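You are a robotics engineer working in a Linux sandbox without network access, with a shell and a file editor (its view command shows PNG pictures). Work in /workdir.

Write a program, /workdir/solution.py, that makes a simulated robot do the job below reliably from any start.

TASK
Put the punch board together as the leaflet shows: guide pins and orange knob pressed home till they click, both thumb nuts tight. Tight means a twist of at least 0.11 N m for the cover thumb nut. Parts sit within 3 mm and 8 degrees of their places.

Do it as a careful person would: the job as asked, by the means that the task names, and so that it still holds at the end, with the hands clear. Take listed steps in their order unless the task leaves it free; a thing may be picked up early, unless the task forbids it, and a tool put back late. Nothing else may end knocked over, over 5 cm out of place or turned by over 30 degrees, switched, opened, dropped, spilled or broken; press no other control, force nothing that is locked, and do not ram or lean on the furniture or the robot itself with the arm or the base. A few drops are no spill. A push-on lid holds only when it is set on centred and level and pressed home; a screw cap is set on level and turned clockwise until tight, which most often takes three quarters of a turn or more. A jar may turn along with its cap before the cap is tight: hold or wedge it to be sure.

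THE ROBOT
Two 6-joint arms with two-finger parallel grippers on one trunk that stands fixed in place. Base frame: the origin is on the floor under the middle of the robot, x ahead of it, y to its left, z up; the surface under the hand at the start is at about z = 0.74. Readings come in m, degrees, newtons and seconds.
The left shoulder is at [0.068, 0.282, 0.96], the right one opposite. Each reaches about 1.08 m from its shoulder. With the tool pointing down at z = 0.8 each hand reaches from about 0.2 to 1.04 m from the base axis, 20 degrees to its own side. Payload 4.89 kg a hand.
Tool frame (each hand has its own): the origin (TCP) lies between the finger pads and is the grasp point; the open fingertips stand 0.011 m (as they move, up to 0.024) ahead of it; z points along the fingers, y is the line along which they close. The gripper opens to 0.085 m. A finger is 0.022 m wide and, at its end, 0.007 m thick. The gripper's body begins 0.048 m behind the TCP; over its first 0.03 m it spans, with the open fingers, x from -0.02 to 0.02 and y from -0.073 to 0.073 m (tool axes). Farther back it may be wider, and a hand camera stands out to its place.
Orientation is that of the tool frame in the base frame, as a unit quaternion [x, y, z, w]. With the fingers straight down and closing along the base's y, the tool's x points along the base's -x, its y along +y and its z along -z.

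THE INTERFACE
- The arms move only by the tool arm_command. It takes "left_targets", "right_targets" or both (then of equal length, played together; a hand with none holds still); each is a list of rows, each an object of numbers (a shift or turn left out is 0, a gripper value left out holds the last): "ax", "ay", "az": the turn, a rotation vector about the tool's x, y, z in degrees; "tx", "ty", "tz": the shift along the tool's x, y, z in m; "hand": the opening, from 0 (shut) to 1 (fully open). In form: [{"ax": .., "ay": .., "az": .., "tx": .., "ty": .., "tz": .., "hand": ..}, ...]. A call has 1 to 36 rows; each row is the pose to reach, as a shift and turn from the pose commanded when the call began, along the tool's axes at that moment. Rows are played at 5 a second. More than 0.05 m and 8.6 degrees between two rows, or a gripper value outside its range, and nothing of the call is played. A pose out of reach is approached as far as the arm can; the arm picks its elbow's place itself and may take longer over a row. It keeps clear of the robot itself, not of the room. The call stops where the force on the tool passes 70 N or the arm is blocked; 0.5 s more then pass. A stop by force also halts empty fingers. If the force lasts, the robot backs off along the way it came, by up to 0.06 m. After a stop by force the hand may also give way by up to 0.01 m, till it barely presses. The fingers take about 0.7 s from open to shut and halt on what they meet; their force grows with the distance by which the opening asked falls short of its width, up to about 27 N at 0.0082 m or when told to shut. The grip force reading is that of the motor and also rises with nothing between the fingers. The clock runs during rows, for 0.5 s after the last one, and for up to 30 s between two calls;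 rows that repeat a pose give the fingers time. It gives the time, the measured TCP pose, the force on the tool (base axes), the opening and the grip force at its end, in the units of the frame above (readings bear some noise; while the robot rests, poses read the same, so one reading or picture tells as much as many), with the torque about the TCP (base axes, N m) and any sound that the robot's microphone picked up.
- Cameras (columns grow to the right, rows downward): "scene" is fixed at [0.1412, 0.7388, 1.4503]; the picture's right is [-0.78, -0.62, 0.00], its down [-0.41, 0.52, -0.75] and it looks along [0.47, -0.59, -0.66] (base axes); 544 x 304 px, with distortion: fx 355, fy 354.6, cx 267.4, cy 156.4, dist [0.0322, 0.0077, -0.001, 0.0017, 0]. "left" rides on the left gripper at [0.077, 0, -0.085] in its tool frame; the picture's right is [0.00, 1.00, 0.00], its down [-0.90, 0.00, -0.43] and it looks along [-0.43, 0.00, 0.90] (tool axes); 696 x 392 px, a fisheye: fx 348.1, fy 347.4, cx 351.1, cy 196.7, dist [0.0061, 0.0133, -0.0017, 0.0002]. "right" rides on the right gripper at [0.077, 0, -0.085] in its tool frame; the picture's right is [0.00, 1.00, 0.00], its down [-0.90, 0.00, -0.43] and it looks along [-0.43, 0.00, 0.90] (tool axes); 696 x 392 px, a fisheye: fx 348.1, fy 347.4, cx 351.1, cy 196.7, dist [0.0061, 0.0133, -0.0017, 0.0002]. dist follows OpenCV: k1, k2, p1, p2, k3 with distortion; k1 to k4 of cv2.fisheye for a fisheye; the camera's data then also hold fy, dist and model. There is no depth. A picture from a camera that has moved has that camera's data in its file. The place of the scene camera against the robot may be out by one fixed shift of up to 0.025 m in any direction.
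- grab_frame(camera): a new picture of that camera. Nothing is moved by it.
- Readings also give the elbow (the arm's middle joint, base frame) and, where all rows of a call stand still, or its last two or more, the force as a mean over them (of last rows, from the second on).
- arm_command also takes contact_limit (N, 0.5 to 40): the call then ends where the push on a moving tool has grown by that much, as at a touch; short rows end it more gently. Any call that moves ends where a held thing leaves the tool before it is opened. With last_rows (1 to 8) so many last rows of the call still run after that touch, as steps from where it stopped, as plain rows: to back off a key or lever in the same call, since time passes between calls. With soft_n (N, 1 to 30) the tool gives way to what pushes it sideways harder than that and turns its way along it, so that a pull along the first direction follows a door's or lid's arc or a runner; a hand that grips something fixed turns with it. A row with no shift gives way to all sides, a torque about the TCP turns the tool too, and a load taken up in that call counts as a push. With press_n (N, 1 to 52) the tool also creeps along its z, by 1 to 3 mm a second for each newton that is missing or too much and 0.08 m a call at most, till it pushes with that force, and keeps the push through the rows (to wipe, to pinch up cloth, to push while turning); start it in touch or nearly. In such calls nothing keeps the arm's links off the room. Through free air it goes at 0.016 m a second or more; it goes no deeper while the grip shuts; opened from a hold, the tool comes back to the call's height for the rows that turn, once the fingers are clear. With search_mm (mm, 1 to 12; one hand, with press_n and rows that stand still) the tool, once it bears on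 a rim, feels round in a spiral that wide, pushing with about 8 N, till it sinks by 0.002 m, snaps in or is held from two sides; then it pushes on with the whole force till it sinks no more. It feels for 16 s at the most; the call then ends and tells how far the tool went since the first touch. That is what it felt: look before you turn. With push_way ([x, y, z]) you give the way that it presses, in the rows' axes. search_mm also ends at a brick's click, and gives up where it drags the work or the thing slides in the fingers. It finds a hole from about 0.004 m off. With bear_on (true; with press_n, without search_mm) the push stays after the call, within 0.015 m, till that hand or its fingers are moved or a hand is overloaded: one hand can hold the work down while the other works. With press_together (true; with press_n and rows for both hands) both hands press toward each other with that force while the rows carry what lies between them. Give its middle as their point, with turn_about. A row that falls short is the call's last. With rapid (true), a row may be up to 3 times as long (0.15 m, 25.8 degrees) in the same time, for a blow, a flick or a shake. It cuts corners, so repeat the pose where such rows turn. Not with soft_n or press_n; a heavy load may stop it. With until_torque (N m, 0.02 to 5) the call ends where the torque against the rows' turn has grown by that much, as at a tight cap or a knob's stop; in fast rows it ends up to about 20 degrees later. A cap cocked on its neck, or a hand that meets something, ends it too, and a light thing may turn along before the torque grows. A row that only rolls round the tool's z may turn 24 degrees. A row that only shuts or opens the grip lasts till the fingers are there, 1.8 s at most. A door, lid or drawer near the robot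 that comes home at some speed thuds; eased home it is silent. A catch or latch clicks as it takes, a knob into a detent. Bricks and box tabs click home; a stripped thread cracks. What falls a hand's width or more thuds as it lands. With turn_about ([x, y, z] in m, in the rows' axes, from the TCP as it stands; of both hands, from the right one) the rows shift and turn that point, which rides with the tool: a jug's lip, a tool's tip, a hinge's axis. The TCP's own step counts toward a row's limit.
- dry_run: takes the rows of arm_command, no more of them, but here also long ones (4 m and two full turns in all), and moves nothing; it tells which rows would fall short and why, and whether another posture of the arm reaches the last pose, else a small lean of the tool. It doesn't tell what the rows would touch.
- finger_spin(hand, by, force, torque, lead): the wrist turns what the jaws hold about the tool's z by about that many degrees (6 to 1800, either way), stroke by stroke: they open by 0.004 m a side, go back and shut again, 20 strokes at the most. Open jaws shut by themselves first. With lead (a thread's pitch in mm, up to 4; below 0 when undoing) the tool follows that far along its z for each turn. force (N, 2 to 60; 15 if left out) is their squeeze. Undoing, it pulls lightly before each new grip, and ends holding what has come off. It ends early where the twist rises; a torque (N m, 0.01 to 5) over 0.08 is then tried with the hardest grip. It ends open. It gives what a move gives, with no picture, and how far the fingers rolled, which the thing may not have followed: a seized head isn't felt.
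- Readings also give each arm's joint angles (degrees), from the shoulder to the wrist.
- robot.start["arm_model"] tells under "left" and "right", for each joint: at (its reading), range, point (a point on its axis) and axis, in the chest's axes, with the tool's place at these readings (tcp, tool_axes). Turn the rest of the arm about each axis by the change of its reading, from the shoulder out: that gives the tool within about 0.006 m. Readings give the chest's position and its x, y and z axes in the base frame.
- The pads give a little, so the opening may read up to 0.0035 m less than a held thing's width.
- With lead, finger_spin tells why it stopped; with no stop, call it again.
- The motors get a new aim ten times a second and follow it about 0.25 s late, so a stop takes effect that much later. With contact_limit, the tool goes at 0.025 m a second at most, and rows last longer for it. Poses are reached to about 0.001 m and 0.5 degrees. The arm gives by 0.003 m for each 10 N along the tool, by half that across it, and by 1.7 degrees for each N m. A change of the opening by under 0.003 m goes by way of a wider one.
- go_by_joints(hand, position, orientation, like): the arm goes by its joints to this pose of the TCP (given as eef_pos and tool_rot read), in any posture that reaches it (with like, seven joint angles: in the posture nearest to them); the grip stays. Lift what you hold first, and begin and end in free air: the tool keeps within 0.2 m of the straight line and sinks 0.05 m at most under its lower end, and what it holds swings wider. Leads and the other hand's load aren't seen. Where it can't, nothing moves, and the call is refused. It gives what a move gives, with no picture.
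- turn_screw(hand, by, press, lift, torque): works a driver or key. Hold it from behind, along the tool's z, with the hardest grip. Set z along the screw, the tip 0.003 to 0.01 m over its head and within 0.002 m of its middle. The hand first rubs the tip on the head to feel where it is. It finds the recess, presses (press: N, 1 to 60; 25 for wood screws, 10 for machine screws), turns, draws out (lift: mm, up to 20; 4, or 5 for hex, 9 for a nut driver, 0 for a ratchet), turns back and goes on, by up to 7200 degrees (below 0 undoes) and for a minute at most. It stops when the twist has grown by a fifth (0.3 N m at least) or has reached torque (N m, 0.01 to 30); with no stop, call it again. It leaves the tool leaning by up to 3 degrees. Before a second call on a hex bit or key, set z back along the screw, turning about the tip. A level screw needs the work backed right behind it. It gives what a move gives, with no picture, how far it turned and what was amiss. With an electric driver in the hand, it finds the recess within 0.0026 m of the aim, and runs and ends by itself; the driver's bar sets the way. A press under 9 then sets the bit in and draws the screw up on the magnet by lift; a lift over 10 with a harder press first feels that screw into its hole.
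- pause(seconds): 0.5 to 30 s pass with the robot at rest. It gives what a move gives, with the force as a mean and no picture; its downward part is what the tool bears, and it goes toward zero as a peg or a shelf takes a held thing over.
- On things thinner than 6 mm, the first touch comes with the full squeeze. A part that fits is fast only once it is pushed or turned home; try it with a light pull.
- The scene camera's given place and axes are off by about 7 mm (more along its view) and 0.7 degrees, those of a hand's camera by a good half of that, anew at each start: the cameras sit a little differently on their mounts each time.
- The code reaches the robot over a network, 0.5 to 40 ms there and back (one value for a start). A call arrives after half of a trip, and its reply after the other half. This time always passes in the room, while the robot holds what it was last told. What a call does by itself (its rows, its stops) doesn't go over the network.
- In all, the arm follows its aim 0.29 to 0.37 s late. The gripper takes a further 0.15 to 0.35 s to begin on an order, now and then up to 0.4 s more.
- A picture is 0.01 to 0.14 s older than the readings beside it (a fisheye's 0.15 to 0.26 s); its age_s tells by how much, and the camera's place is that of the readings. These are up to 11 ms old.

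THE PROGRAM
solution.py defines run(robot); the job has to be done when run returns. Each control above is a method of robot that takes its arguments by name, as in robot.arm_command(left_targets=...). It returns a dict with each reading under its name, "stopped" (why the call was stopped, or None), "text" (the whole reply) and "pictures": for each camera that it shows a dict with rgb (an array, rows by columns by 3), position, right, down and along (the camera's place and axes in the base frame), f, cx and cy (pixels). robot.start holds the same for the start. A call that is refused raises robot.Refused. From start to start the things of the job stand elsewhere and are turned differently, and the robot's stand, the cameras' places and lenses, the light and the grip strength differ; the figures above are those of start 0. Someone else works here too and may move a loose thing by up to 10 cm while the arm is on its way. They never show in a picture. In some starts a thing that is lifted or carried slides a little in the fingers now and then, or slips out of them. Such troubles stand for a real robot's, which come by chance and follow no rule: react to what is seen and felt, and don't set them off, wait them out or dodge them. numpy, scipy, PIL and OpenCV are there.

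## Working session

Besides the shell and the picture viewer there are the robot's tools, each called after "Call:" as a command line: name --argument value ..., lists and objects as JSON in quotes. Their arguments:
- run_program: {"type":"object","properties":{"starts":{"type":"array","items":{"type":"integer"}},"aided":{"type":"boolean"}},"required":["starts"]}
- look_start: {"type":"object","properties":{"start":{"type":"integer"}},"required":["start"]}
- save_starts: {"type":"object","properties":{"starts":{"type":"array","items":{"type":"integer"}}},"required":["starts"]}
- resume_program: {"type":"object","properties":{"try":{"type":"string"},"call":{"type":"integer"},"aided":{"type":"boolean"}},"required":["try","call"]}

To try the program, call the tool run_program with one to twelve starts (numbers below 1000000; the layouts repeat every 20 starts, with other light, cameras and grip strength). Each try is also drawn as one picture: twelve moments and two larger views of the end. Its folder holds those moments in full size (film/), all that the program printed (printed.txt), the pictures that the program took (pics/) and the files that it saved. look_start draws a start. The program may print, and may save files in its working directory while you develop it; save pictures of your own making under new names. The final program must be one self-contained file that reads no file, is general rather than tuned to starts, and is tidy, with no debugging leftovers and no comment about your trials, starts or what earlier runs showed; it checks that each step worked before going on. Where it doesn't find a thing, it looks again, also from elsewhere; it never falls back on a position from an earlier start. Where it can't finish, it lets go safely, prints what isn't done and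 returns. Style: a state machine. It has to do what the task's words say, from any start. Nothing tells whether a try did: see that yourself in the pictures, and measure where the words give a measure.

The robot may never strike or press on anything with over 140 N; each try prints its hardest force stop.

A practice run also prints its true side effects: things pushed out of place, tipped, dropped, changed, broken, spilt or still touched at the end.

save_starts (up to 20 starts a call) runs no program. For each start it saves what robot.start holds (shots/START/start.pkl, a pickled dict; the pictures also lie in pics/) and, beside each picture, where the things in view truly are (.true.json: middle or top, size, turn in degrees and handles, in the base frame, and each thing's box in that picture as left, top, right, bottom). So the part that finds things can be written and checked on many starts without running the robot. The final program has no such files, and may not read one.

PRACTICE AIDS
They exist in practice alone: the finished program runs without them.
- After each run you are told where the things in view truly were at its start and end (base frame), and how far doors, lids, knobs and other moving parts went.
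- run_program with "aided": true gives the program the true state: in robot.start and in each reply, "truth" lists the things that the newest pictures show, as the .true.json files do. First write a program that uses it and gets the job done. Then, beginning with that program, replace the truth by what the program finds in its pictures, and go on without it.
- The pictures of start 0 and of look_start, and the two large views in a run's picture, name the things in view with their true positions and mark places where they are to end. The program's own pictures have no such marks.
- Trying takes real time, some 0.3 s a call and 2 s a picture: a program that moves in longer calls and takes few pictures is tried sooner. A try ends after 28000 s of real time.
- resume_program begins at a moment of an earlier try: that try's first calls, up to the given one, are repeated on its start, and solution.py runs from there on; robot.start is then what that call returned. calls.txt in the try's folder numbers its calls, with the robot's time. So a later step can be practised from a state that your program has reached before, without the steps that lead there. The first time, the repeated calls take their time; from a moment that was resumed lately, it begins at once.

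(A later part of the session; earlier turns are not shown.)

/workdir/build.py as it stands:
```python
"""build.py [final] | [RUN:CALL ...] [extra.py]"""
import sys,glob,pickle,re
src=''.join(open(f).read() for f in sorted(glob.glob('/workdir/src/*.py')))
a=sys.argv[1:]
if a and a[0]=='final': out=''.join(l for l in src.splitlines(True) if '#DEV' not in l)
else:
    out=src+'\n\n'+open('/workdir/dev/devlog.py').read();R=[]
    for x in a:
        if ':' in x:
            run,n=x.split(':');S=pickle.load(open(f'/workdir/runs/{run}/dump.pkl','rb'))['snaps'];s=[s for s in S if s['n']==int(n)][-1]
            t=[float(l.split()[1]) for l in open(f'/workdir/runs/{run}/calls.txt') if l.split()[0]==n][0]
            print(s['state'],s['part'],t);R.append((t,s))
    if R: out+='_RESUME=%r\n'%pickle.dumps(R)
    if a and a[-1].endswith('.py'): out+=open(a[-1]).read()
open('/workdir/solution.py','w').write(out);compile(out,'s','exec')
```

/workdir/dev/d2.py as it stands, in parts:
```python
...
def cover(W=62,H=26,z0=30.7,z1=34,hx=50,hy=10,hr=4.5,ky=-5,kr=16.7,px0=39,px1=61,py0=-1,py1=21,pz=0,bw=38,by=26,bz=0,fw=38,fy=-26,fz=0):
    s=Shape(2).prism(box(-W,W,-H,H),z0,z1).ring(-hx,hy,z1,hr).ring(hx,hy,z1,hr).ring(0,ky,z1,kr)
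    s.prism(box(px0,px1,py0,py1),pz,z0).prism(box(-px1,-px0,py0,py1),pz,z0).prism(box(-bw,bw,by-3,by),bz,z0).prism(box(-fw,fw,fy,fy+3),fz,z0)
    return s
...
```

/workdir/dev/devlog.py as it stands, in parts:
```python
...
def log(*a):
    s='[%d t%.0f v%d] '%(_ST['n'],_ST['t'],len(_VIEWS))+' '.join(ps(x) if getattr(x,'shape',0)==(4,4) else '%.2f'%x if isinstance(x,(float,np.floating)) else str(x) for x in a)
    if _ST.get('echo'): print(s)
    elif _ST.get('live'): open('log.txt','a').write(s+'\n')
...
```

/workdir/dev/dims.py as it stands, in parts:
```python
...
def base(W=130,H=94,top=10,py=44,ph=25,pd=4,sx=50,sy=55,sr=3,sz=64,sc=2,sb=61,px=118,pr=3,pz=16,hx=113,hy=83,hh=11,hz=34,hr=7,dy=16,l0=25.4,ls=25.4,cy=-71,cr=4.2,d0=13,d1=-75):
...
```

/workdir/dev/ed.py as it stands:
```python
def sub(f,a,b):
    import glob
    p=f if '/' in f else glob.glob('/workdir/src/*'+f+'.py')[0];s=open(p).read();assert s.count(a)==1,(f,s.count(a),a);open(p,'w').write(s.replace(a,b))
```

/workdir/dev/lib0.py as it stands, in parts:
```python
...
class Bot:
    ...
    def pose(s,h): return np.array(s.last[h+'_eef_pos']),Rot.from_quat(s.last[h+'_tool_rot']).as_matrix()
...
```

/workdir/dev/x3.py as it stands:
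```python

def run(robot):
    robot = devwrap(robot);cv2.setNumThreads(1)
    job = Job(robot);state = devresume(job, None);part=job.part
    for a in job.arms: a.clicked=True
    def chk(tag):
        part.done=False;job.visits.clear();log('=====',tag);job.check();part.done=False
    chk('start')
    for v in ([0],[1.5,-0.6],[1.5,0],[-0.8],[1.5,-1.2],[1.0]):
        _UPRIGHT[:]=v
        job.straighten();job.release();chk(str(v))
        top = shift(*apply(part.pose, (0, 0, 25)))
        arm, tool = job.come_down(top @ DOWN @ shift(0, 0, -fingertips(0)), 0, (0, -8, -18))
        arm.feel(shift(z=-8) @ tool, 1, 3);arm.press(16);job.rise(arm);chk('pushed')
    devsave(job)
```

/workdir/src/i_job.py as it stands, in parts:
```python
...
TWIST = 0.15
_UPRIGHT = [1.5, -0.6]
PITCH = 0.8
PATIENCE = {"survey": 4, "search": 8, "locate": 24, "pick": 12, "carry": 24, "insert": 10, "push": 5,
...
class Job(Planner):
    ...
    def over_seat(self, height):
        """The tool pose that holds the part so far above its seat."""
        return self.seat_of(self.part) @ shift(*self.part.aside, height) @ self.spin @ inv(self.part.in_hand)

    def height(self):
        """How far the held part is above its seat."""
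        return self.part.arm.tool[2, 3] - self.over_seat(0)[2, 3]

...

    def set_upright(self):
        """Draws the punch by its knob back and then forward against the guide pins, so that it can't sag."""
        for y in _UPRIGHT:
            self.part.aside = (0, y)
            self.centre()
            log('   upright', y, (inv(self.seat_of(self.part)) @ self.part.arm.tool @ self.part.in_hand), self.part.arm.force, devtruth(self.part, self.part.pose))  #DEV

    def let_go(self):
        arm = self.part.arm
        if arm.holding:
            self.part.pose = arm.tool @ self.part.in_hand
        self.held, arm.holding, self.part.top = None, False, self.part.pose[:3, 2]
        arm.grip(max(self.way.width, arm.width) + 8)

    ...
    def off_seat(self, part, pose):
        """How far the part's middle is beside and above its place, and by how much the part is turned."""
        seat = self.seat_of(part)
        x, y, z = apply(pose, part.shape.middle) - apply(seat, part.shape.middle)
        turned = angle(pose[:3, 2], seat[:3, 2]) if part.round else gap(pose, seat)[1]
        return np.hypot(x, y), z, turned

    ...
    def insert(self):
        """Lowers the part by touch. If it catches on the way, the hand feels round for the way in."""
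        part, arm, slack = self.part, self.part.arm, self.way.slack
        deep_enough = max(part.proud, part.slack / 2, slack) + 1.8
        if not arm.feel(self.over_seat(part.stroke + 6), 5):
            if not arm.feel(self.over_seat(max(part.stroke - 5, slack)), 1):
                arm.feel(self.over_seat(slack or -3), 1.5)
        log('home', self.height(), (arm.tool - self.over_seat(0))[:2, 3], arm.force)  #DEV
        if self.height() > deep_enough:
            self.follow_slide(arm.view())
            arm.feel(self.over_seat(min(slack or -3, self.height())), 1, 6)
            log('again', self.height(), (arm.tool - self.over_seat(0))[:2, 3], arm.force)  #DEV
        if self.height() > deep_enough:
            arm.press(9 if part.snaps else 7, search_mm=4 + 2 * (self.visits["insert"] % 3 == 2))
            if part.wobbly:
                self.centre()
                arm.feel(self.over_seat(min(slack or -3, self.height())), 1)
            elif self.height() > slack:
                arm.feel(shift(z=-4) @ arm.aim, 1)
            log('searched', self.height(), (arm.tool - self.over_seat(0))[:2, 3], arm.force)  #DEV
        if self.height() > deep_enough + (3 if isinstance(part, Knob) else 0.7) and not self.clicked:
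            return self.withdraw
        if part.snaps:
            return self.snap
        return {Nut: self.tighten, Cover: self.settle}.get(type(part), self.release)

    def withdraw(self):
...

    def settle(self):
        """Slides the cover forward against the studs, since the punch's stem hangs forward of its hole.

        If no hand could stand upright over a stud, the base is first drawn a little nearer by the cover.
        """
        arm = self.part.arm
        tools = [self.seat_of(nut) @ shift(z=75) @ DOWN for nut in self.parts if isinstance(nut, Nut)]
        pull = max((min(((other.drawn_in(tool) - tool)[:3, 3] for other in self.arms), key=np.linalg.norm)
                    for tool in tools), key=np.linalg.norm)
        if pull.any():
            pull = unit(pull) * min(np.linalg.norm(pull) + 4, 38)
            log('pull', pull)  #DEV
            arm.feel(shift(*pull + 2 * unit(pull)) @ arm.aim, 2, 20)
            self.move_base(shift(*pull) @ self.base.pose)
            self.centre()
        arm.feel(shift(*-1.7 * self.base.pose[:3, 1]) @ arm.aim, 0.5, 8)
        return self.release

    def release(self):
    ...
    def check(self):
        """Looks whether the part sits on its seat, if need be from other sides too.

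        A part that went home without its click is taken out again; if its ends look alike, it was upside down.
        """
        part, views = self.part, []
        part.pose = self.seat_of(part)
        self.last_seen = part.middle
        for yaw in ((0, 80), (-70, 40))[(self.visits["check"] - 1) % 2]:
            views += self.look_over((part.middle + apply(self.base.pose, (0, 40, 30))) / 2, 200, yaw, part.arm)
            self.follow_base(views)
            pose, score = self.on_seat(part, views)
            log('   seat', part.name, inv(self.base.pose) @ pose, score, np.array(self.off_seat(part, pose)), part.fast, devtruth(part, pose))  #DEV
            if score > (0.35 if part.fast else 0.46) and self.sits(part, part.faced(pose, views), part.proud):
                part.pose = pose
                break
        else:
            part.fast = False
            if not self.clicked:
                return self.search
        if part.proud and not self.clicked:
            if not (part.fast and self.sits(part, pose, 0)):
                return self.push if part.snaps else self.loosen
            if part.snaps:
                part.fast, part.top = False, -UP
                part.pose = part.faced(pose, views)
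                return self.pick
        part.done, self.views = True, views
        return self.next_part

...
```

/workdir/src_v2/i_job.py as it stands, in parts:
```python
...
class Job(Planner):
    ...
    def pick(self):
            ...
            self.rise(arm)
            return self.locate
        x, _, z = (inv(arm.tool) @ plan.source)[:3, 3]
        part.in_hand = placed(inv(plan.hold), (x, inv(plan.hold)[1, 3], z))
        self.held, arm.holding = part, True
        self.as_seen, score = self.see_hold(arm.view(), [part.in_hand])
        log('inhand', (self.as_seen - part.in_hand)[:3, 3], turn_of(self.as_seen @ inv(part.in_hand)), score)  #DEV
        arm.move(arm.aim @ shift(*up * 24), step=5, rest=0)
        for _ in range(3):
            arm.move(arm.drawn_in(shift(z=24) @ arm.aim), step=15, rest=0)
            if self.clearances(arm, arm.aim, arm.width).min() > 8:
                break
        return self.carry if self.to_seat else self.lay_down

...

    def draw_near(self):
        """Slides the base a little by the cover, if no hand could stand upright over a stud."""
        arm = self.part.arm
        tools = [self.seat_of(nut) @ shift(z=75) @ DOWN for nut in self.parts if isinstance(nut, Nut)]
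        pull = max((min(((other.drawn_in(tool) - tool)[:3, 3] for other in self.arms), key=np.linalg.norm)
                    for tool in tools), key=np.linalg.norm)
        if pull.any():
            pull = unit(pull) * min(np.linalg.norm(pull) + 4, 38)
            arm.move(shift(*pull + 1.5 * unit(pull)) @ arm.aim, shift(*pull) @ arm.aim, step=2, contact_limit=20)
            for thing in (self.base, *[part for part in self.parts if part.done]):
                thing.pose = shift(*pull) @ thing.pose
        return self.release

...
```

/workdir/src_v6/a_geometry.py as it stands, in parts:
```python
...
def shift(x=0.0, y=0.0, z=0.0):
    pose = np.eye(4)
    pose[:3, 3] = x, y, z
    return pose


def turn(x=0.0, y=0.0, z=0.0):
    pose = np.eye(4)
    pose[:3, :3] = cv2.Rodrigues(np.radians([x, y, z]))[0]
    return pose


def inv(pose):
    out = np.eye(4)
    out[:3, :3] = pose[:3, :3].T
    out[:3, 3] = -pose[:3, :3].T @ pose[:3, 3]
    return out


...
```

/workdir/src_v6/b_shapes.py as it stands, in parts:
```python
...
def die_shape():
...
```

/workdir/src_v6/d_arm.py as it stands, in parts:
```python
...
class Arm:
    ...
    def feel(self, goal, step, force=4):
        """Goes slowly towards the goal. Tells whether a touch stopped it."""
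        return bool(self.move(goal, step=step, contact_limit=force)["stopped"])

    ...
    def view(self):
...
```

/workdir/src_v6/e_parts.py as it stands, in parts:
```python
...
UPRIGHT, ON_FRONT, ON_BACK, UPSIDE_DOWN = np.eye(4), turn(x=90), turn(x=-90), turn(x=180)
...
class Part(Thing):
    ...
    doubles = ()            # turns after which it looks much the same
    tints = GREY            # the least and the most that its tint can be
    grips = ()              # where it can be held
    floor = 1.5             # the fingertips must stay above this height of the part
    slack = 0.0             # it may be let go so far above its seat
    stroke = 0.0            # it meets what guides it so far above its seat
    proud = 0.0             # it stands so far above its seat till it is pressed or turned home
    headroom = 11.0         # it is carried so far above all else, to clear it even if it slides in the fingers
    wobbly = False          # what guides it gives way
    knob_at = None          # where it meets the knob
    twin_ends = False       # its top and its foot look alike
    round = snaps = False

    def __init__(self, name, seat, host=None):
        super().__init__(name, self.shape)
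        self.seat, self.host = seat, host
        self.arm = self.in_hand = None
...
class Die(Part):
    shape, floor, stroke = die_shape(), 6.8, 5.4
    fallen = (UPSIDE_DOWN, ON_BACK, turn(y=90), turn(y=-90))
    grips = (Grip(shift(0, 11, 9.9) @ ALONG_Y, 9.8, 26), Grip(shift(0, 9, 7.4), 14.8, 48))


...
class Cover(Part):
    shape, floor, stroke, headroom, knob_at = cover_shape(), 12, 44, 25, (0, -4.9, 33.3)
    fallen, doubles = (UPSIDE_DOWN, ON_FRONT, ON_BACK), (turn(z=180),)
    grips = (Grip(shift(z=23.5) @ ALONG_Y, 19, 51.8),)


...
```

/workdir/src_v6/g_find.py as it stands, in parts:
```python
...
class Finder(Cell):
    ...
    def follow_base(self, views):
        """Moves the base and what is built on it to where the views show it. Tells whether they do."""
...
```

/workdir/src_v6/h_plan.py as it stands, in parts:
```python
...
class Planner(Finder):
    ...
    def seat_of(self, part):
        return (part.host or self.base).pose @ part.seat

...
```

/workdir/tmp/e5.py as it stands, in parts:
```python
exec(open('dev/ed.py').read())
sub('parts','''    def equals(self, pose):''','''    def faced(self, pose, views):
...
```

```bash
cd /workdir; python3 - <<'E'
exec(open('dev/ed.py').read())
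s=open('src/i_job.py').read()
a=s.index('    def set_upright(self):');b=s.index('    def let_go(self):')
s=s[:a]+'''    def set_upright(self):
        """Rights the punch by its knob, and draws it back first, since it sags forward when it is let go."""
        part = self.part
        self.follow_base([part.arm.view()])
        for part.aside in ((0, 1.5), (0, 0)):
            part.arm.feel(self.over_seat(max(self.height(), 1.2)), 0.5, 6)
            log('   upright', part.aside, (inv(self.seat_of(part)) @ part.arm.tool @ part.in_hand), part.arm.force)  #DEV

'''+s[b:]
s=s.replace('_UPRIGHT = [1.5, -0.6]\n','')
open('src/i_job.py','w').write(s)
sub('job','''        for part.aside in ((0, 1.5), (0, 0)):
''','''        for back in (1.5, 0):
            part.aside = (0, back)
''')
sub('job','''        part.done, self.views = True, views
''','''        if isinstance(part, Knob) and self.visits["straighten"] < 3:
            if self.off_seat(part, part.pose)[0] > 2.1 + 0.25 * self.visits["straighten"]:
                return self.straighten
        part.done, self.views = True, views
''')
sub('job','''        return {Nut: self.tighten, Cover: self.settle}.get(type(part), self.release)
''','''        return {Nut: self.tighten, Cover: self.draw_near, Die: self.settle}.get(type(part), self.release)
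''')
sub('job','''    def settle(self):
        """Slides the cover forward against the studs, since the punch's stem hangs forward of its hole.

        If no hand could stand upright over a stud, the base is first drawn a little nearer by the cover.
        """
''','''    def draw_near(self):
        """Draws the base a little nearer by the cover, if no hand could stand upright over a stud."""
''')
sub('job','''        arm.feel(shift(*-1.7 * self.base.pose[:3, 1]) @ arm.aim, 0.5, 8)
        return self.release
''','''        return self.settle

    def settle(self):
        """Slides the part within its play, so that the punch's stem, which sags forward, stands under the hole."""
        arm = self.part.arm
        arm.feel(shift(*self.part.backward * self.base.pose[:3, 1]) @ arm.aim, 0.5, 8)
        return self.release
''')
sub('parts','''    wobbly = False  ''','''    backward = 0.0          # once it is down, it is slid so far towards the back of the base
    wobbly = False  ''')
sub('parts','shape, floor, stroke = die_shape(), 6.8, 5.4','shape, floor, stroke, backward = die_shape(), 6.8, 5.4, 1.5')
sub('parts','''    fallen, doubles = (UPSIDE_DOWN, ON_FRONT, ON_BACK), (turn(z=180),)
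''','''    fallen, doubles, backward = (UPSIDE_DOWN, ON_FRONT, ON_BACK), (turn(z=180),), -1.2
''')
E
python3 - <<'E'
s=open('/workdir/dev/x3.py').read()
s=s.replace("([0],[1.5,-0.6],[1.5,0],[-0.8],[1.5,-1.2],[1.0])","range(3)").replace("        _UPRIGHT[:]=v\n","")
open('/workdir/dev/x3.py','w').write(s)
E
python3 build.py 020_start122:475 dev/x3.py
```

```text
check 11 1313.9
```

Call:
resume_program --try "020_start122" --call 475 --aided true

```text
start 122: the program ran to its end; ended at 1478 s after 83 calls; force stops 0; side effects: none; picture: runs/022_start122/film.png
truly, at the start (base frame, m): punch board base middle [0.725, 0.015, 0.772], turned 95.0 degrees; die block middle [0.532, 0.414, 0.747], turned -2.0 degrees; coil spring middle [0.65, 0.32, 0.753], turned -131.0 degrees; inch fence middle [0.844, 0.439, 0.749], turned 152.0 degrees; coil spring middle [0.692, 0.217, 0.753], turned 37.0 degrees; centimetre fence middle [0.87, 0.312, 0.745], turned 99.0 degrees; notch punch middle [0.828, -0.475, 0.751], turned 156.0 degrees; head cover middle [0.795, -0.215, 0.761], turned -80.0 degrees; brown scoring stylus middle [0.763, -0.369, 0.8], turned -90.0 degrees; guide pin middle [0.625, 0.42, 0.765], turned -90.0 degrees; guide pin middle [0.625, 0.37, 0.765], turned -90.0 degrees; cover thumb nut middle [0.59, -0.417, 0.751], turned 173.0 degrees; cover thumb nut middle [0.653, -0.475, 0.747], turned 86.0 degrees; orange push knob middle [0.532, -0.086, 0.753], turned -174.0 degrees; first punch parts board middle [0.695, 0.325, 0.749], turned -90.0 degrees; second punch parts board middle [0.678, -0.274, 0.754], turned -90.0 degrees
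truly, at the end (base frame, m): punch board base middle [0.723, 0.015, 0.772], turned 96.0 degrees; die block middle [0.678, 0.011, 0.752], turned 96.0 degrees; inch fence middle [0.676, -0.069, 0.755], turned 95.0 degrees; centimetre fence middle [0.66, 0.088, 0.755], turned 96.0 degrees; notch punch middle [0.677, 0.011, 0.772], turned 96.0 degrees; head cover middle [0.679, 0.012, 0.777], turned 95.0 degrees; brown scoring stylus middle [0.763, -0.369, 0.8], turned -90.0 degrees; cover thumb nut middle [0.663, 0.06, 0.801], turned 41.0 degrees; cover thumb nut middle [0.673, -0.04, 0.801], turned 90.0 degrees; orange push knob middle [0.686, 0.012, 0.796], turned 172.0 degrees; punch board leaflet middle [1.011, 0.005, 0.873], turned -96.0 degrees; second punch parts board middle [0.678, -0.274, 0.754], turned -90.0 degrees; first punch parts board middle [0.695, 0.325, 0.749], turned -90.0 degrees
```

```bash
cd /workdir; d=$(ls -d runs/* | tail -1); echo $d; grep -E "=====|seat|upright" $d/log.txt | cut -c1-190; uptime
```

```text
runs/022_start122
[475 t1314 v0] ===== start
[479 t1320 v2]    seat orange knob (-0.5 38.7 42.8 | 0.1 0.6 6.1) 0.62 [ 2.71 -0.84  6.15] True TRUE [686.  12. 796.] tilt 6 z [0.781, 0.811]
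[485 t1336 v3]    upright (0, 1.5) (-0.2 -0.1 1.2 | -0.1 0.3 -0.3) [ 4.9  1.7 -0.1]
[486 t1337 v3]    upright (0, 0) (-0.2 -0.1 1.0 | -0.1 0.2 -0.0) [ 1.3 -1.  -0.8]
[489 t1342 v3] ===== 0
[493 t1347 v5]    seat orange knob (-0.5 39.5 43.3 | 0.1 0.4 5.3) 0.59 [ 1.83 -0.33  5.27] True TRUE [685.  11. 796.] tilt 4 z [0.782, 0.81]
[501 t1366 v5] ===== pushed
[505 t1373 v7]    seat orange knob (-0.7 38.2 42.8 | 0.2 1.0 5.9) 0.62 [ 3.21 -0.84  5.95] True TRUE [686.  12. 796.] tilt 6 z [0.781, 0.811]
[511 t1387 v8]    upright (0, 1.5) (-0.2 -0.0 0.5 | 0.2 0.3 0.0) [ 3.9 -1.3  0.7]
[512 t1388 v8]    upright (0, 0) (-0.3 -0.2 0.6 | -0.4 0.2 -0.2) [ 0.6 -0.2  0.4]
[515 t1393 v8] ===== 1
[519 t1399 v10]    seat orange knob (-0.1 39.3 43.7 | 0.0 -0.0 4.4) 0.59 [1.79 0.02 4.43] True TRUE [685.  12. 796.] tilt 4 z [0.782, 0.81]
[527 t1418 v10] ===== pushed
[531 t1425 v12]    seat orange knob (-0.7 38.3 43.1 | 0.3 1.0 6.1) 0.62 [ 3.18 -0.62  6.17] True TRUE [686.  12. 796.] tilt 6 z [0.781, 0.811]
[537 t1439 v13]    upright (0, 1.5) (0.2 -0.1 1.4 | 0.1 0.1 0.1) [ 3.8 -1.6 -0.7]
[538 t1441 v13]    upright (0, 0) (0.3 -0.2 1.5 | 0.1 0.1 -0.2) [ 2.9 -2.3 -0.4]
[541 t1446 v13] ===== 2
[545 t1451 v15]    seat orange knob (0.0 39.9 43.2 | 0.0 0.4 5.7) 0.58 [ 1.39 -0.45  5.7 ] True TRUE [684.  12. 796.] tilt 4 z [0.782, 0.81]
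[554 t1472 v15] ===== pushed
[558 t1478 v17]    seat orange knob (-0.1 38.2 42.9 | 0.1 0.1 5.4) 0.57 [ 3.06 -0.76  5.42] True TRUE [686.  12. 796.] tilt 6 z [0.781, 0.811]
 02:28:46 up 13:06,  0 users,  load average: 0.01, 0.04, 0.01
```

```bash
cd /workdir; python3 build.py; df -h /workdir | tail -1
```

```text
/dev/vda        252G  9.1G   73G  12% /
```

Call:
run_program --starts '[130,131,132,133,134,135,136,137,138,139]' --aided true

```text
start 130: the program ran to its end; ended at 1397 s after 517 calls; force stops 0; side effects: none; picture: runs/023_start130/film.png
truly, at the start (base frame, m): punch board base middle [0.704, 0.033, 0.772], turned 170.0 degrees; die block middle [0.846, 0.335, 0.753], turned -153.0 degrees; inch fence middle [0.677, 0.346, 0.751], turned -23.0 degrees; coil spring middle [0.741, 0.181, 0.747], turned 159.0 degrees; centimetre fence middle [0.876, 0.468, 0.75], turned 65.0 degrees; notch punch middle [0.967, -0.349, 0.751], turned -133.0 degrees; head cover middle [0.686, -0.43, 0.76], turned -89.0 degrees; brown scoring stylus middle [0.828, -0.333, 0.8], turned -87.0 degrees; guide pin middle [0.675, 0.47, 0.765], turned -90.0 degrees; guide pin middle [0.675, 0.42, 0.765], turned -90.0 degrees; cover thumb nut middle [0.578, -0.311, 0.747], turned 63.0 degrees; cover thumb nut middle [0.794, -0.259, 0.753], turned -164.0 degrees; orange push knob middle [0.927, -0.202, 0.753], turned 15.0 degrees; first punch parts board middle [0.745, 0.375, 0.749], turned -90.0 degrees; second punch parts board middle [0.738, -0.242, 0.754], turned -87.0 degrees
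truly, at the end (base frame, m): punch board base middle [0.704, 0.032, 0.772], turned 169.0 degrees; die block middle [0.696, -0.012, 0.752], turned 169.0 degrees; inch fence middle [0.77, -0.036, 0.755], turned 170.0 degrees; centimetre fence middle [0.616, -0.007, 0.755], turned 170.0 degrees; notch punch middle [0.695, -0.014, 0.773], turned 170.0 degrees; head cover middle [0.695, -0.012, 0.777], turned 169.0 degrees; brown scoring stylus middle [0.579, -0.029, 0.804], turned -53.0 degrees; guide pin middle [0.681, -0.02, 0.769], turned -89.0 degrees; guide pin middle [0.707, -0.025, 0.769], turned -121.0 degrees; cover thumb nut middle [0.743, -0.031, 0.801], turned 83.0 degrees; cover thumb nut middle [0.645, -0.013, 0.801], turned -137.0 degrees; orange push knob middle [0.696, -0.006, 0.796], turned 18.0 degrees; first punch parts board middle [0.745, 0.375, 0.749], turned -90.0 degrees
The right guide pin slipped out of the hand.
solution.py:2020: UserWarning: Gimbal lock detected. Setting third angle to zero since it is not possible to uniquely determine all angles.
  s='[%d t%.0f v%d] '%(_ST['n'],_ST['t'],len(_VIEWS))+' '.join(ps(x) if getattr(x,'shape',0)==(4,4) else '%.2f'%x if isinstance(x,(float,np.floating)) else str(x) for x in a)
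The left thumb nut slipped out of the hand.
The punch board is put together.

start 131: the program ran to its end; ended at 1289 s after 460 calls; force stops 0; side effects: none; picture: runs/023_start131/film.png
truly, at the start (base frame, m): punch board base middle [0.663, 0.037, 0.772], turned -160.0 degrees; die block middle [0.659, 0.37, 0.753], turned 168.0 degrees; coil spring middle [0.814, 0.231, 0.747], turned -12.0 degrees; inch fence middle [0.498, 0.353, 0.745], turned -79.0 degrees; coil spring middle [0.593, 0.466, 0.747], turned 177.0 degrees; centimetre fence middle [0.826, 0.505, 0.745], turned -39.0 degrees; notch punch middle [0.602, -0.376, 0.757], turned -111.0 degrees; head cover middle [0.508, -0.182, 0.758], turned 79.0 degrees; brown scoring stylus middle [0.747, -0.356, 0.8], turned -88.0 degrees; guide pin middle [0.575, 0.42, 0.765], turned -90.0 degrees; guide pin middle [0.575, 0.37, 0.765], turned -90.0 degrees; cover thumb nut middle [0.905, -0.271, 0.747], turned 45.0 degrees; cover thumb nut middle [0.654, -0.433, 0.747], turned 62.0 degrees; orange push knob middle [0.705, -0.238, 0.759], turned -35.0 degrees; first punch parts board middle [0.645, 0.325, 0.749], turned -90.0 degrees; second punch parts board middle [0.658, -0.265, 0.754], turned -88.0 degrees
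truly, at the end (base frame, m): punch board base middle [0.662, 0.036, 0.772], turned -161.0 degrees; die block middle [0.677, -0.006, 0.752], turned -161.0 degrees; inch fence middle [0.754, 0.01, 0.755], turned -161.0 degrees; centimetre fence middle [0.607, -0.042, 0.755], turned -161.0 degrees; notch punch middle [0.678, -0.008, 0.773], turned -161.0 degrees; head cover middle [0.677, -0.006, 0.777], turned -161.0 degrees; brown scoring stylus middle [0.584, -0.079, 0.804], turned -65.0 degrees; guide pin middle [0.669, -0.02, 0.769], turned 147.0 degrees; cover thumb nut middle [0.728, 0.0, 0.801], turned 71.0 degrees; cover thumb nut middle [0.633, -0.033, 0.801], turned 80.0 degrees; orange push knob middle [0.675, -0.001, 0.796], turned -18.0 degrees; first punch parts board middle [0.645, 0.325, 0.749], turned -90.0 degrees; second punch parts board middle [0.658, -0.265, 0.754], turned -88.0 degrees
The right guide pin slipped out of the hand.
The punch board is put together.

start 132: the program ran to its end; ended at 1653 s after 643 calls; force stops 0; side effects: none; picture: runs/023_start132/film.png
truly, at the start (base frame, m): punch board base middle [0.667, -0.071, 0.772], turned -86.0 degrees; die block middle [0.735, 0.139, 0.753], turned -15.0 degrees; coil spring middle [0.666, 0.231, 0.753], turned -103.0 degrees; inch fence middle [0.678, 0.399, 0.749], turned 69.0 degrees; coil spring middle [0.58, 0.135, 0.753], turned 23.0 degrees; centimetre fence middle [0.589, 0.398, 0.749], turned -91.0 degrees; notch punch middle [0.534, -0.185, 0.751], turned -118.0 degrees; head cover middle [0.84, -0.177, 0.757], turned 86.0 degrees; brown scoring stylus middle [0.763, -0.493, 0.8], turned -93.0 degrees; guide pin middle [0.621, 0.333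, 0.765], turned -88.0 degrees; guide pin middle [0.622, 0.283, 0.765], turned -88.0 degrees; cover thumb nut middle [0.692, -0.513, 0.753], turned -55.0 degrees; cover thumb nut middle [0.86, -0.297, 0.747], turned 54.0 degrees; orange push knob middle [0.544, -0.495, 0.756], turned -67.0 degrees; first punch parts board middle [0.693, 0.24, 0.749], turned -88.0 degrees; second punch parts board middle [0.683, -0.394, 0.754], turned -93.0 degrees
truly, at the end (base frame, m): punch board base middle [0.666, -0.072, 0.772], turned -86.0 degrees; die block middle [0.709, -0.069, 0.752], turned -86.0 degrees; inch fence middle [0.715, 0.01, 0.755], turned -86.0 degrees; centimetre fence middle [0.725, -0.146, 0.755], turned -86.0 degrees; notch punch middle [0.71, -0.069, 0.772], turned -86.0 degrees; head cover middle [0.712, -0.068, 0.777], turned -86.0 degrees; brown scoring stylus middle [0.763, -0.493, 0.8], turned -93.0 degrees; guide pin middle [0.72, -0.081, 0.769], turned -151.0 degrees; cover thumb nut middle [0.724, -0.118, 0.801], turned -74.0 degrees; cover thumb nut middle [0.717, -0.018, 0.801], turned 20.0 degrees; orange push knob middle [0.706, -0.069, 0.802], turned -59.0 degrees; second punch parts board middle [0.683, -0.394, 0.754], turned -93.0 degrees; first punch parts board middle [0.693, 0.239, 0.749], turned -88.0 degrees
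Not done: orange knob, stylus (orange knob: 'survey' didn't lead on).

start 133: the program ran to its end; ended at 1366 s after 473 calls; force stops 0; side effects: none; picture: runs/023_start133/film.png
truly, at the start (base frame, m): punch board base middle [0.835, 0.021, 0.772], turned -90.0 degrees; die block middle [0.643, 0.452, 0.751], turned -126.0 degrees; coil spring middle [0.953, 0.337, 0.747], turned -62.0 degrees; inch fence middle [0.642, 0.308, 0.749], turned 166.0 degrees; coil spring middle [0.874, 0.294, 0.753], turned -74.0 degrees; centimetre fence middle [0.783, 0.281, 0.751], turned 110.0 degrees; notch punch middle [0.682, -0.097, 0.751], turned 13.0 degrees; head cover middle [0.805, -0.239, 0.763], turned -118.0 degrees; brown scoring stylus middle [0.884, -0.385, 0.8], turned -86.0 degrees; guide pin middle [0.72, 0.434, 0.765], turned -86.0 degrees; guide pin middle [0.723, 0.384, 0.765], turned -86.0 degrees; cover thumb nut middle [0.97, -0.11, 0.747], turned -48.0 degrees; cover thumb nut middle [1.01, -0.227, 0.747], turned -33.0 degrees; orange push knob middle [0.675, -0.425, 0.757], turned 15.0 degrees; first punch parts board middle [0.796, 0.344, 0.749], turned -86.0 degrees; second punch parts board middle [0.793, -0.297, 0.754], turned -86.0 degrees
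truly, at the end (base frame, m): punch board base middle [0.819, 0.015, 0.772], turned -90.0 degrees; die block middle [0.863, 0.016, 0.752], turned -90.0 degrees; inch fence middle [0.874, 0.094, 0.755], turned -90.0 degrees; centimetre fence middle [0.875, -0.063, 0.755], turned -90.0 degrees; head cover middle [0.863, 0.015, 0.777], turned -90.0 degrees; brown scoring stylus middle [0.902, -0.096, 0.804], turned -71.0 degrees; cover thumb nut middle [0.874, -0.035, 0.801], turned -14.0 degrees; cover thumb nut middle [0.874, 0.065, 0.801], turned -173.0 degrees; orange push knob middle [0.857, 0.015, 0.796], turned -74.0 degrees
The punch board is put together.

start 134: the program ran to its end; ended at 1372 s after 638 calls; force stops 0; side effects: none; picture: runs/023_start134/film.png
truly, at the start (base frame, m): punch board base middle [0.718, -0.07, 0.772], turned 103.0 degrees; die block middle [0.855, 0.154, 0.753], turned -101.0 degrees; coil spring middle [0.584, 0.267, 0.747], turned 152.0 degrees; inch fence middle [0.765, 0.159, 0.751], turned 86.0 degrees; coil spring middle [0.574, 0.183, 0.747], turned 136.0 degrees; centimetre fence middle [0.933, 0.325, 0.745], turned 92.0 degrees; notch punch middle [0.887, -0.044, 0.751], turned 34.0 degrees; head cover middle [0.765, -0.419, 0.763], turned -177.0 degrees; brown scoring stylus middle [0.83, -0.48, 0.8], turned -90.0 degrees; guide pin middle [0.675, 0.32, 0.765], turned -90.0 degrees; guide pin middle [0.675, 0.27, 0.765], turned -90.0 degrees; cover thumb nut middle [0.628, -0.315, 0.753], turned -17.0 degrees; cover thumb nut middle [0.776, -0.247, 0.748], turned 24.0 degrees; orange push knob middle [0.648, -0.582, 0.753], turned 94.0 degrees; first punch parts board middle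 [0.745, 0.225, 0.749], turned -90.0 degrees; second punch parts board middle [0.745, -0.385, 0.754], turned -90.0 degrees
truly, at the end (base frame, m): punch board base middle [0.722, -0.071, 0.772], turned 101.0 degrees; die block middle [0.676, -0.069, 0.756], turned 101.0 degrees; coil spring middle [0.584, 0.267, 0.747], turned 152.0 degrees; inch fence middle [0.765, 0.16, 0.751], turned 86.0 degrees; coil spring middle [0.574, 0.183, 0.747], turned 136.0 degrees; centimetre fence middle [0.933, 0.325, 0.745], turned 92.0 degrees; notch punch middle [0.887, -0.044, 0.751], turned 34.0 degrees; head cover middle [0.765, -0.419, 0.763], turned -177.0 degrees; brown scoring stylus middle [0.83, -0.48, 0.8], turned -90.0 degrees; guide pin middle [0.692, -0.089, 0.76], turned 55.0 degrees; guide pin middle [0.668, -0.086, 0.77], turned -158.0 degrees; cover thumb nut middle [0.628, -0.315, 0.753], turned -17.0 degrees; cover thumb nut middle [0.776, -0.247, 0.748], turned 24.0 degrees; orange push knob middle [0.648, -0.582, 0.753], turned 94.0 degrees; second punch parts board middle [0.745, -0.385, 0.754], turned -90.0 degrees
Not done: right guide pin, left spring, right spring, notch punch, inch fence, centimetre fence, head cover, left thumb nut, right thumb nut, orange knob, stylus (right guide pin: 'survey' didn't lead on).

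start 135: the program ran to its end; ended at 1327 s after 482 calls; force stops 0; side effects: none; picture: runs/023_start135/film.png
truly, at the start (base frame, m): punch board base middle [0.781, 0.13, 0.772], turned -170.0 degrees; die block middle [0.868, 0.431, 0.754], turned -73.0 degrees; coil spring middle [0.978, 0.515, 0.747], turned 78.0 degrees; inch fence middle [0.844, 0.617, 0.745], turned -44.0 degrees; coil spring middle [0.608, 0.039, 0.747], turned -16.0 degrees; centimetre fence middle [0.569, 0.423, 0.745], turned 114.0 degrees; notch punch middle [0.74, -0.343, 0.751], turned 14.0 degrees; head cover middle [0.848, -0.182, 0.761], turned -35.0 degrees; brown scoring stylus middle [0.83, -0.28, 0.8], turned -90.0 degrees; guide pin middle [0.681, 0.511, 0.765], turned -90.0 degrees; guide pin middle [0.68, 0.461, 0.765], turned -90.0 degrees; cover thumb nut middle [0.627, -0.038, 0.747], turned -103.0 degrees; cover thumb nut middle [0.628, -0.173, 0.753], turned 50.0 degrees; orange push knob middle [0.918, -0.06, 0.753], turned -75.0 degrees; second punch parts board middle [0.745, -0.185, 0.754], turned -90.0 degrees; first punch parts board middle [0.75, 0.416, 0.749], turned -90.0 degrees
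truly, at the end (base frame, m): punch board base middle [0.781, 0.129, 0.772], turned -170.0 degrees; die block middle [0.788, 0.085, 0.752], turned -170.0 degrees; inch fence middle [0.867, 0.088, 0.755], turned -170.0 degrees; centimetre fence middle [0.713, 0.061, 0.755], turned -170.0 degrees; head cover middle [0.789, 0.085, 0.777], turned -170.0 degrees; brown scoring stylus middle [0.685, 0.027, 0.804], turned -68.0 degrees; cover thumb nut middle [0.839, 0.083, 0.801], turned -17.0 degrees; cover thumb nut middle [0.741, 0.066, 0.801], turned 23.0 degrees; orange push knob middle [0.787, 0.091, 0.796], turned -79.0 degrees; first punch parts board middle [0.75, 0.415, 0.749], turned -90.0 degrees
The punch board is put together.

start 136: the program ran to its end; ended at 1286 s after 465 calls; force stops 0; side effects: none; picture: runs/023_start136/film.png
truly, at the start (base frame, m): punch board base middle [0.664, -0.044, 0.772], turned -98.0 degrees; die block middle [0.805, 0.19, 0.753], turned 2.0 degrees; coil spring middle [0.667, 0.207, 0.753], turned -177.0 degrees; inch fence middle [0.573, 0.242, 0.751], turned -77.0 degrees; coil spring middle [0.818, 0.258, 0.753], turned 75.0 degrees; centimetre fence middle [0.819, 0.402, 0.749], turned 54.0 degrees; notch punch middle [0.528, -0.302, 0.751], turned -1.0 degrees; head cover middle [0.558, -0.443, 0.758], turned 107.0 degrees; brown scoring stylus middle [0.78, -0.43, 0.8], turned -90.0 degrees; guide pin middle [0.645, 0.374, 0.765], turned -99.0 degrees; guide pin middle [0.637, 0.325, 0.765], turned -99.0 degrees; cover thumb nut middle [0.929, -0.385, 0.747], turned -6.0 degrees; cover thumb nut middle [0.64, -0.332, 0.753], turned 81.0 degrees; orange push knob middle [0.829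, -0.134, 0.753], turned 12.0 degrees; second punch parts board middle [0.695, -0.335, 0.754], turned -90.0 degrees; first punch parts board middle [0.699, 0.27, 0.749], turned -99.0 degrees
truly, at the end (base frame, m): punch board base middle [0.664, -0.043, 0.772], turned -98.0 degrees; die block middle [0.708, -0.05, 0.752], turned -98.0 degrees; inch fence middle [0.73, 0.026, 0.755], turned -98.0 degrees; centimetre fence middle [0.708, -0.129, 0.755], turned -98.0 degrees; notch punch middle [0.71, -0.05, 0.773], turned -98.0 degrees; head cover middle [0.709, -0.049, 0.777], turned -98.0 degrees; brown scoring stylus middle [0.73, -0.165, 0.804], turned -72.0 degrees; guide pin middle [0.717, -0.064, 0.769], turned 179.0 degrees; guide pin middle [0.72, -0.038, 0.769], turned -158.0 degrees; cover thumb nut middle [0.725, -0.002, 0.801], turned -36.0 degrees; cover thumb nut middle [0.711, -0.101, 0.801], turned 81.0 degrees; orange push knob middle [0.702, -0.049, 0.796], turned 33.0 degrees; second punch parts board middle [0.695, -0.335, 0.754], turned -90.0 degrees; first punch parts board middle [0.7, 0.27, 0.749], turned -99.0 degrees
The punch board is put together.

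start 137: the program ran to its end; ended at 1387 s after 508 calls; force stops 0; side effects: none; picture: runs/023_start137/film.png
truly, at the start (base frame, m): punch board base middle [0.883, -0.024, 0.772], turned 40.0 degrees; die block middle [0.704, 0.369, 0.751], turned 99.0 degrees; coil spring middle [0.679, 0.008, 0.747], turned -88.0 degrees; inch fence middle [1.041, 0.375, 0.745], turned -154.0 degrees; coil spring middle [0.743, 0.282, 0.753], turned 119.0 degrees; centimetre fence middle [0.816, 0.486, 0.745], turned 55.0 degrees; notch punch middle [0.651, -0.442, 0.751], turned 69.0 degrees; head cover middle [0.973, -0.252, 0.761], turned 145.0 degrees; brown scoring stylus middle [0.933, -0.431, 0.8], turned -92.0 degrees; guide pin middle [0.775, 0.37, 0.765], turned -90.0 degrees; guide pin middle [0.775, 0.32, 0.765], turned -90.0 degrees; cover thumb nut middle [0.952, -0.398, 0.753], turned 141.0 degrees; cover thumb nut middle [0.889, -0.463, 0.753], turned 27.0 degrees; orange push knob middle [0.68, -0.33, 0.753], turned -44.0 degrees; second punch parts board middle [0.85, -0.334, 0.754], turned -92.0 degrees
truly, at the end (base frame, m): punch board base middle [0.882, -0.023, 0.772], turned 40.0 degrees; die block middle [0.854, 0.011, 0.752], turned 40.0 degrees; inch fence middle [0.787, -0.032, 0.755], turned 40.0 degrees; centimetre fence middle [0.906, 0.07, 0.755], turned 40.0 degrees; head cover middle [0.854, 0.01, 0.777], turned 41.0 degrees; brown scoring stylus middle [0.913, 0.112, 0.804], turned -63.0 degrees; cover thumb nut middle [0.809, -0.014, 0.801], turned -55.0 degrees; cover thumb nut middle [0.885, 0.051, 0.801], turned 34.0 degrees; orange push knob middle [0.857, 0.006, 0.796], turned 12.0 degrees
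The punch board is put together.

start 138: the program ran to its end; ended at 1391 s after 501 calls; force stops 0; side effects: none; picture: runs/023_start138/film.png
truly, at the start (base frame, m): punch board base middle [0.822, 0.091, 0.772], turned -90.0 degrees; die block middle [0.667, 0.284, 0.752], turned 11.0 degrees; coil spring middle [0.677, 0.177, 0.747], turned -127.0 degrees; inch fence middle [0.739, 0.572, 0.745], turned 13.0 degrees; coil spring middle [0.614, 0.01, 0.747], turned -162.0 degrees; centimetre fence middle [0.637, 0.42, 0.745], turned -110.0 degrees; notch punch middle [0.759, -0.278, 0.757], turned 0.0 degrees; head cover middle [0.857, -0.123, 0.763], turned 158.0 degrees; brown scoring stylus middle [0.88, -0.33, 0.8], turned -90.0 degrees; guide pin middle [0.725, 0.47, 0.765], turned -90.0 degrees; guide pin middle [0.725, 0.42, 0.765], turned -90.0 degrees; cover thumb nut middle [0.798, -0.229, 0.753], turned -102.0 degrees; cover thumb nut middle [0.705, -0.39, 0.747], turned 17.0 degrees; orange push knob middle [0.633, 0.07, 0.753], turned -109.0 degrees; second punch parts board middle [0.795, -0.235, 0.754], turned -90.0 degrees; first punch parts board middle [0.795, 0.375, 0.749], turned -90.0 degrees
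truly, at the end (base frame, m): punch board base middle [0.822, 0.092, 0.772], turned -90.0 degrees; die block middle [0.866, 0.092, 0.752], turned -90.0 degrees; inch fence middle [0.877, 0.17, 0.755], turned -90.0 degrees; centimetre fence middle [0.877, 0.014, 0.755], turned -90.0 degrees; head cover middle [0.866, 0.093, 0.777], turned -90.0 degrees; brown scoring stylus middle [0.905, -0.019, 0.804], turned -60.0 degrees; cover thumb nut middle [0.877, 0.142, 0.801], turned -106.0 degrees; cover thumb nut middle [0.877, 0.042, 0.801], turned 38.0 degrees; orange push knob middle [0.86, 0.092, 0.796], turned -79.0 degrees; first punch parts board middle [0.795, 0.375, 0.749], turned -90.0 degrees
The left thumb nut slipped out of the hand.
The right thumb nut slipped out of the hand.
The punch board is put together.

start 139: the program ran to its end; ended at 1263 s after 454 calls; force stops 0; side effects: none; picture: runs/023_start139/film.png
truly, at the start (base frame, m): punch board base middle [0.763, -0.027, 0.772], turned -109.0 degrees; die block middle [0.91, 0.386, 0.747], turned -92.0 degrees; coil spring middle [0.62, 0.47, 0.747], turned 91.0 degrees; inch fence middle [0.659, 0.266, 0.751], turned -164.0 degrees; coil spring middle [0.837, 0.414, 0.747], turned -113.0 degrees; centimetre fence middle [0.874, 0.289, 0.75], turned 175.0 degrees; notch punch middle [0.693, -0.328, 0.757], turned 104.0 degrees; head cover middle [0.803, -0.344, 0.763], turned -127.0 degrees; brown scoring stylus middle [0.83, -0.43, 0.8], turned -90.0 degrees; guide pin middle [0.675, 0.37, 0.765], turned -90.0 degrees; guide pin middle [0.675, 0.32, 0.765], turned -90.0 degrees; cover thumb nut middle [0.576, -0.248, 0.747], turned 25.0 degrees; cover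 thumb nut middle [0.595, -0.51, 0.747], turned -110.0 degrees; orange push knob middle [0.974, -0.401, 0.753], turned -21.0 degrees; first punch parts board middle [0.745, 0.275, 0.749], turned -90.0 degrees; second punch parts board middle [0.745, -0.335, 0.754], turned -90.0 degrees
truly, at the end (base frame, m): punch board base middle [0.763, -0.025, 0.772], turned -109.0 degrees; die block middle [0.805, -0.04, 0.752], turned -109.0 degrees; inch fence middle [0.84, 0.031, 0.755], turned -109.0 degrees; centimetre fence middle [0.789, -0.117, 0.755], turned -109.0 degrees; notch punch middle [0.807, -0.041, 0.773], turned -109.0 degrees; head cover middle [0.804, -0.04, 0.777], turned -109.0 degrees; brown scoring stylus middle [0.805, -0.158, 0.804], turned -68.0 degrees; guide pin middle [0.811, -0.056, 0.769], turned -173.0 degrees; guide pin middle [0.819, -0.031, 0.769], turned -116.0 degrees; cover thumb nut middle [0.799, -0.091, 0.801], turned 22.0 degrees; cover thumb nut middle [0.831, 0.004, 0.801], turned -132.0 degrees; orange push knob middle [0.799, -0.039, 0.796], turned 26.0 degrees; second punch parts board middle [0.745, -0.335, 0.754], turned -90.0 degrees; first punch parts board middle [0.745, 0.275, 0.749], turned -90.0 degrees
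The punch board is put together.
```

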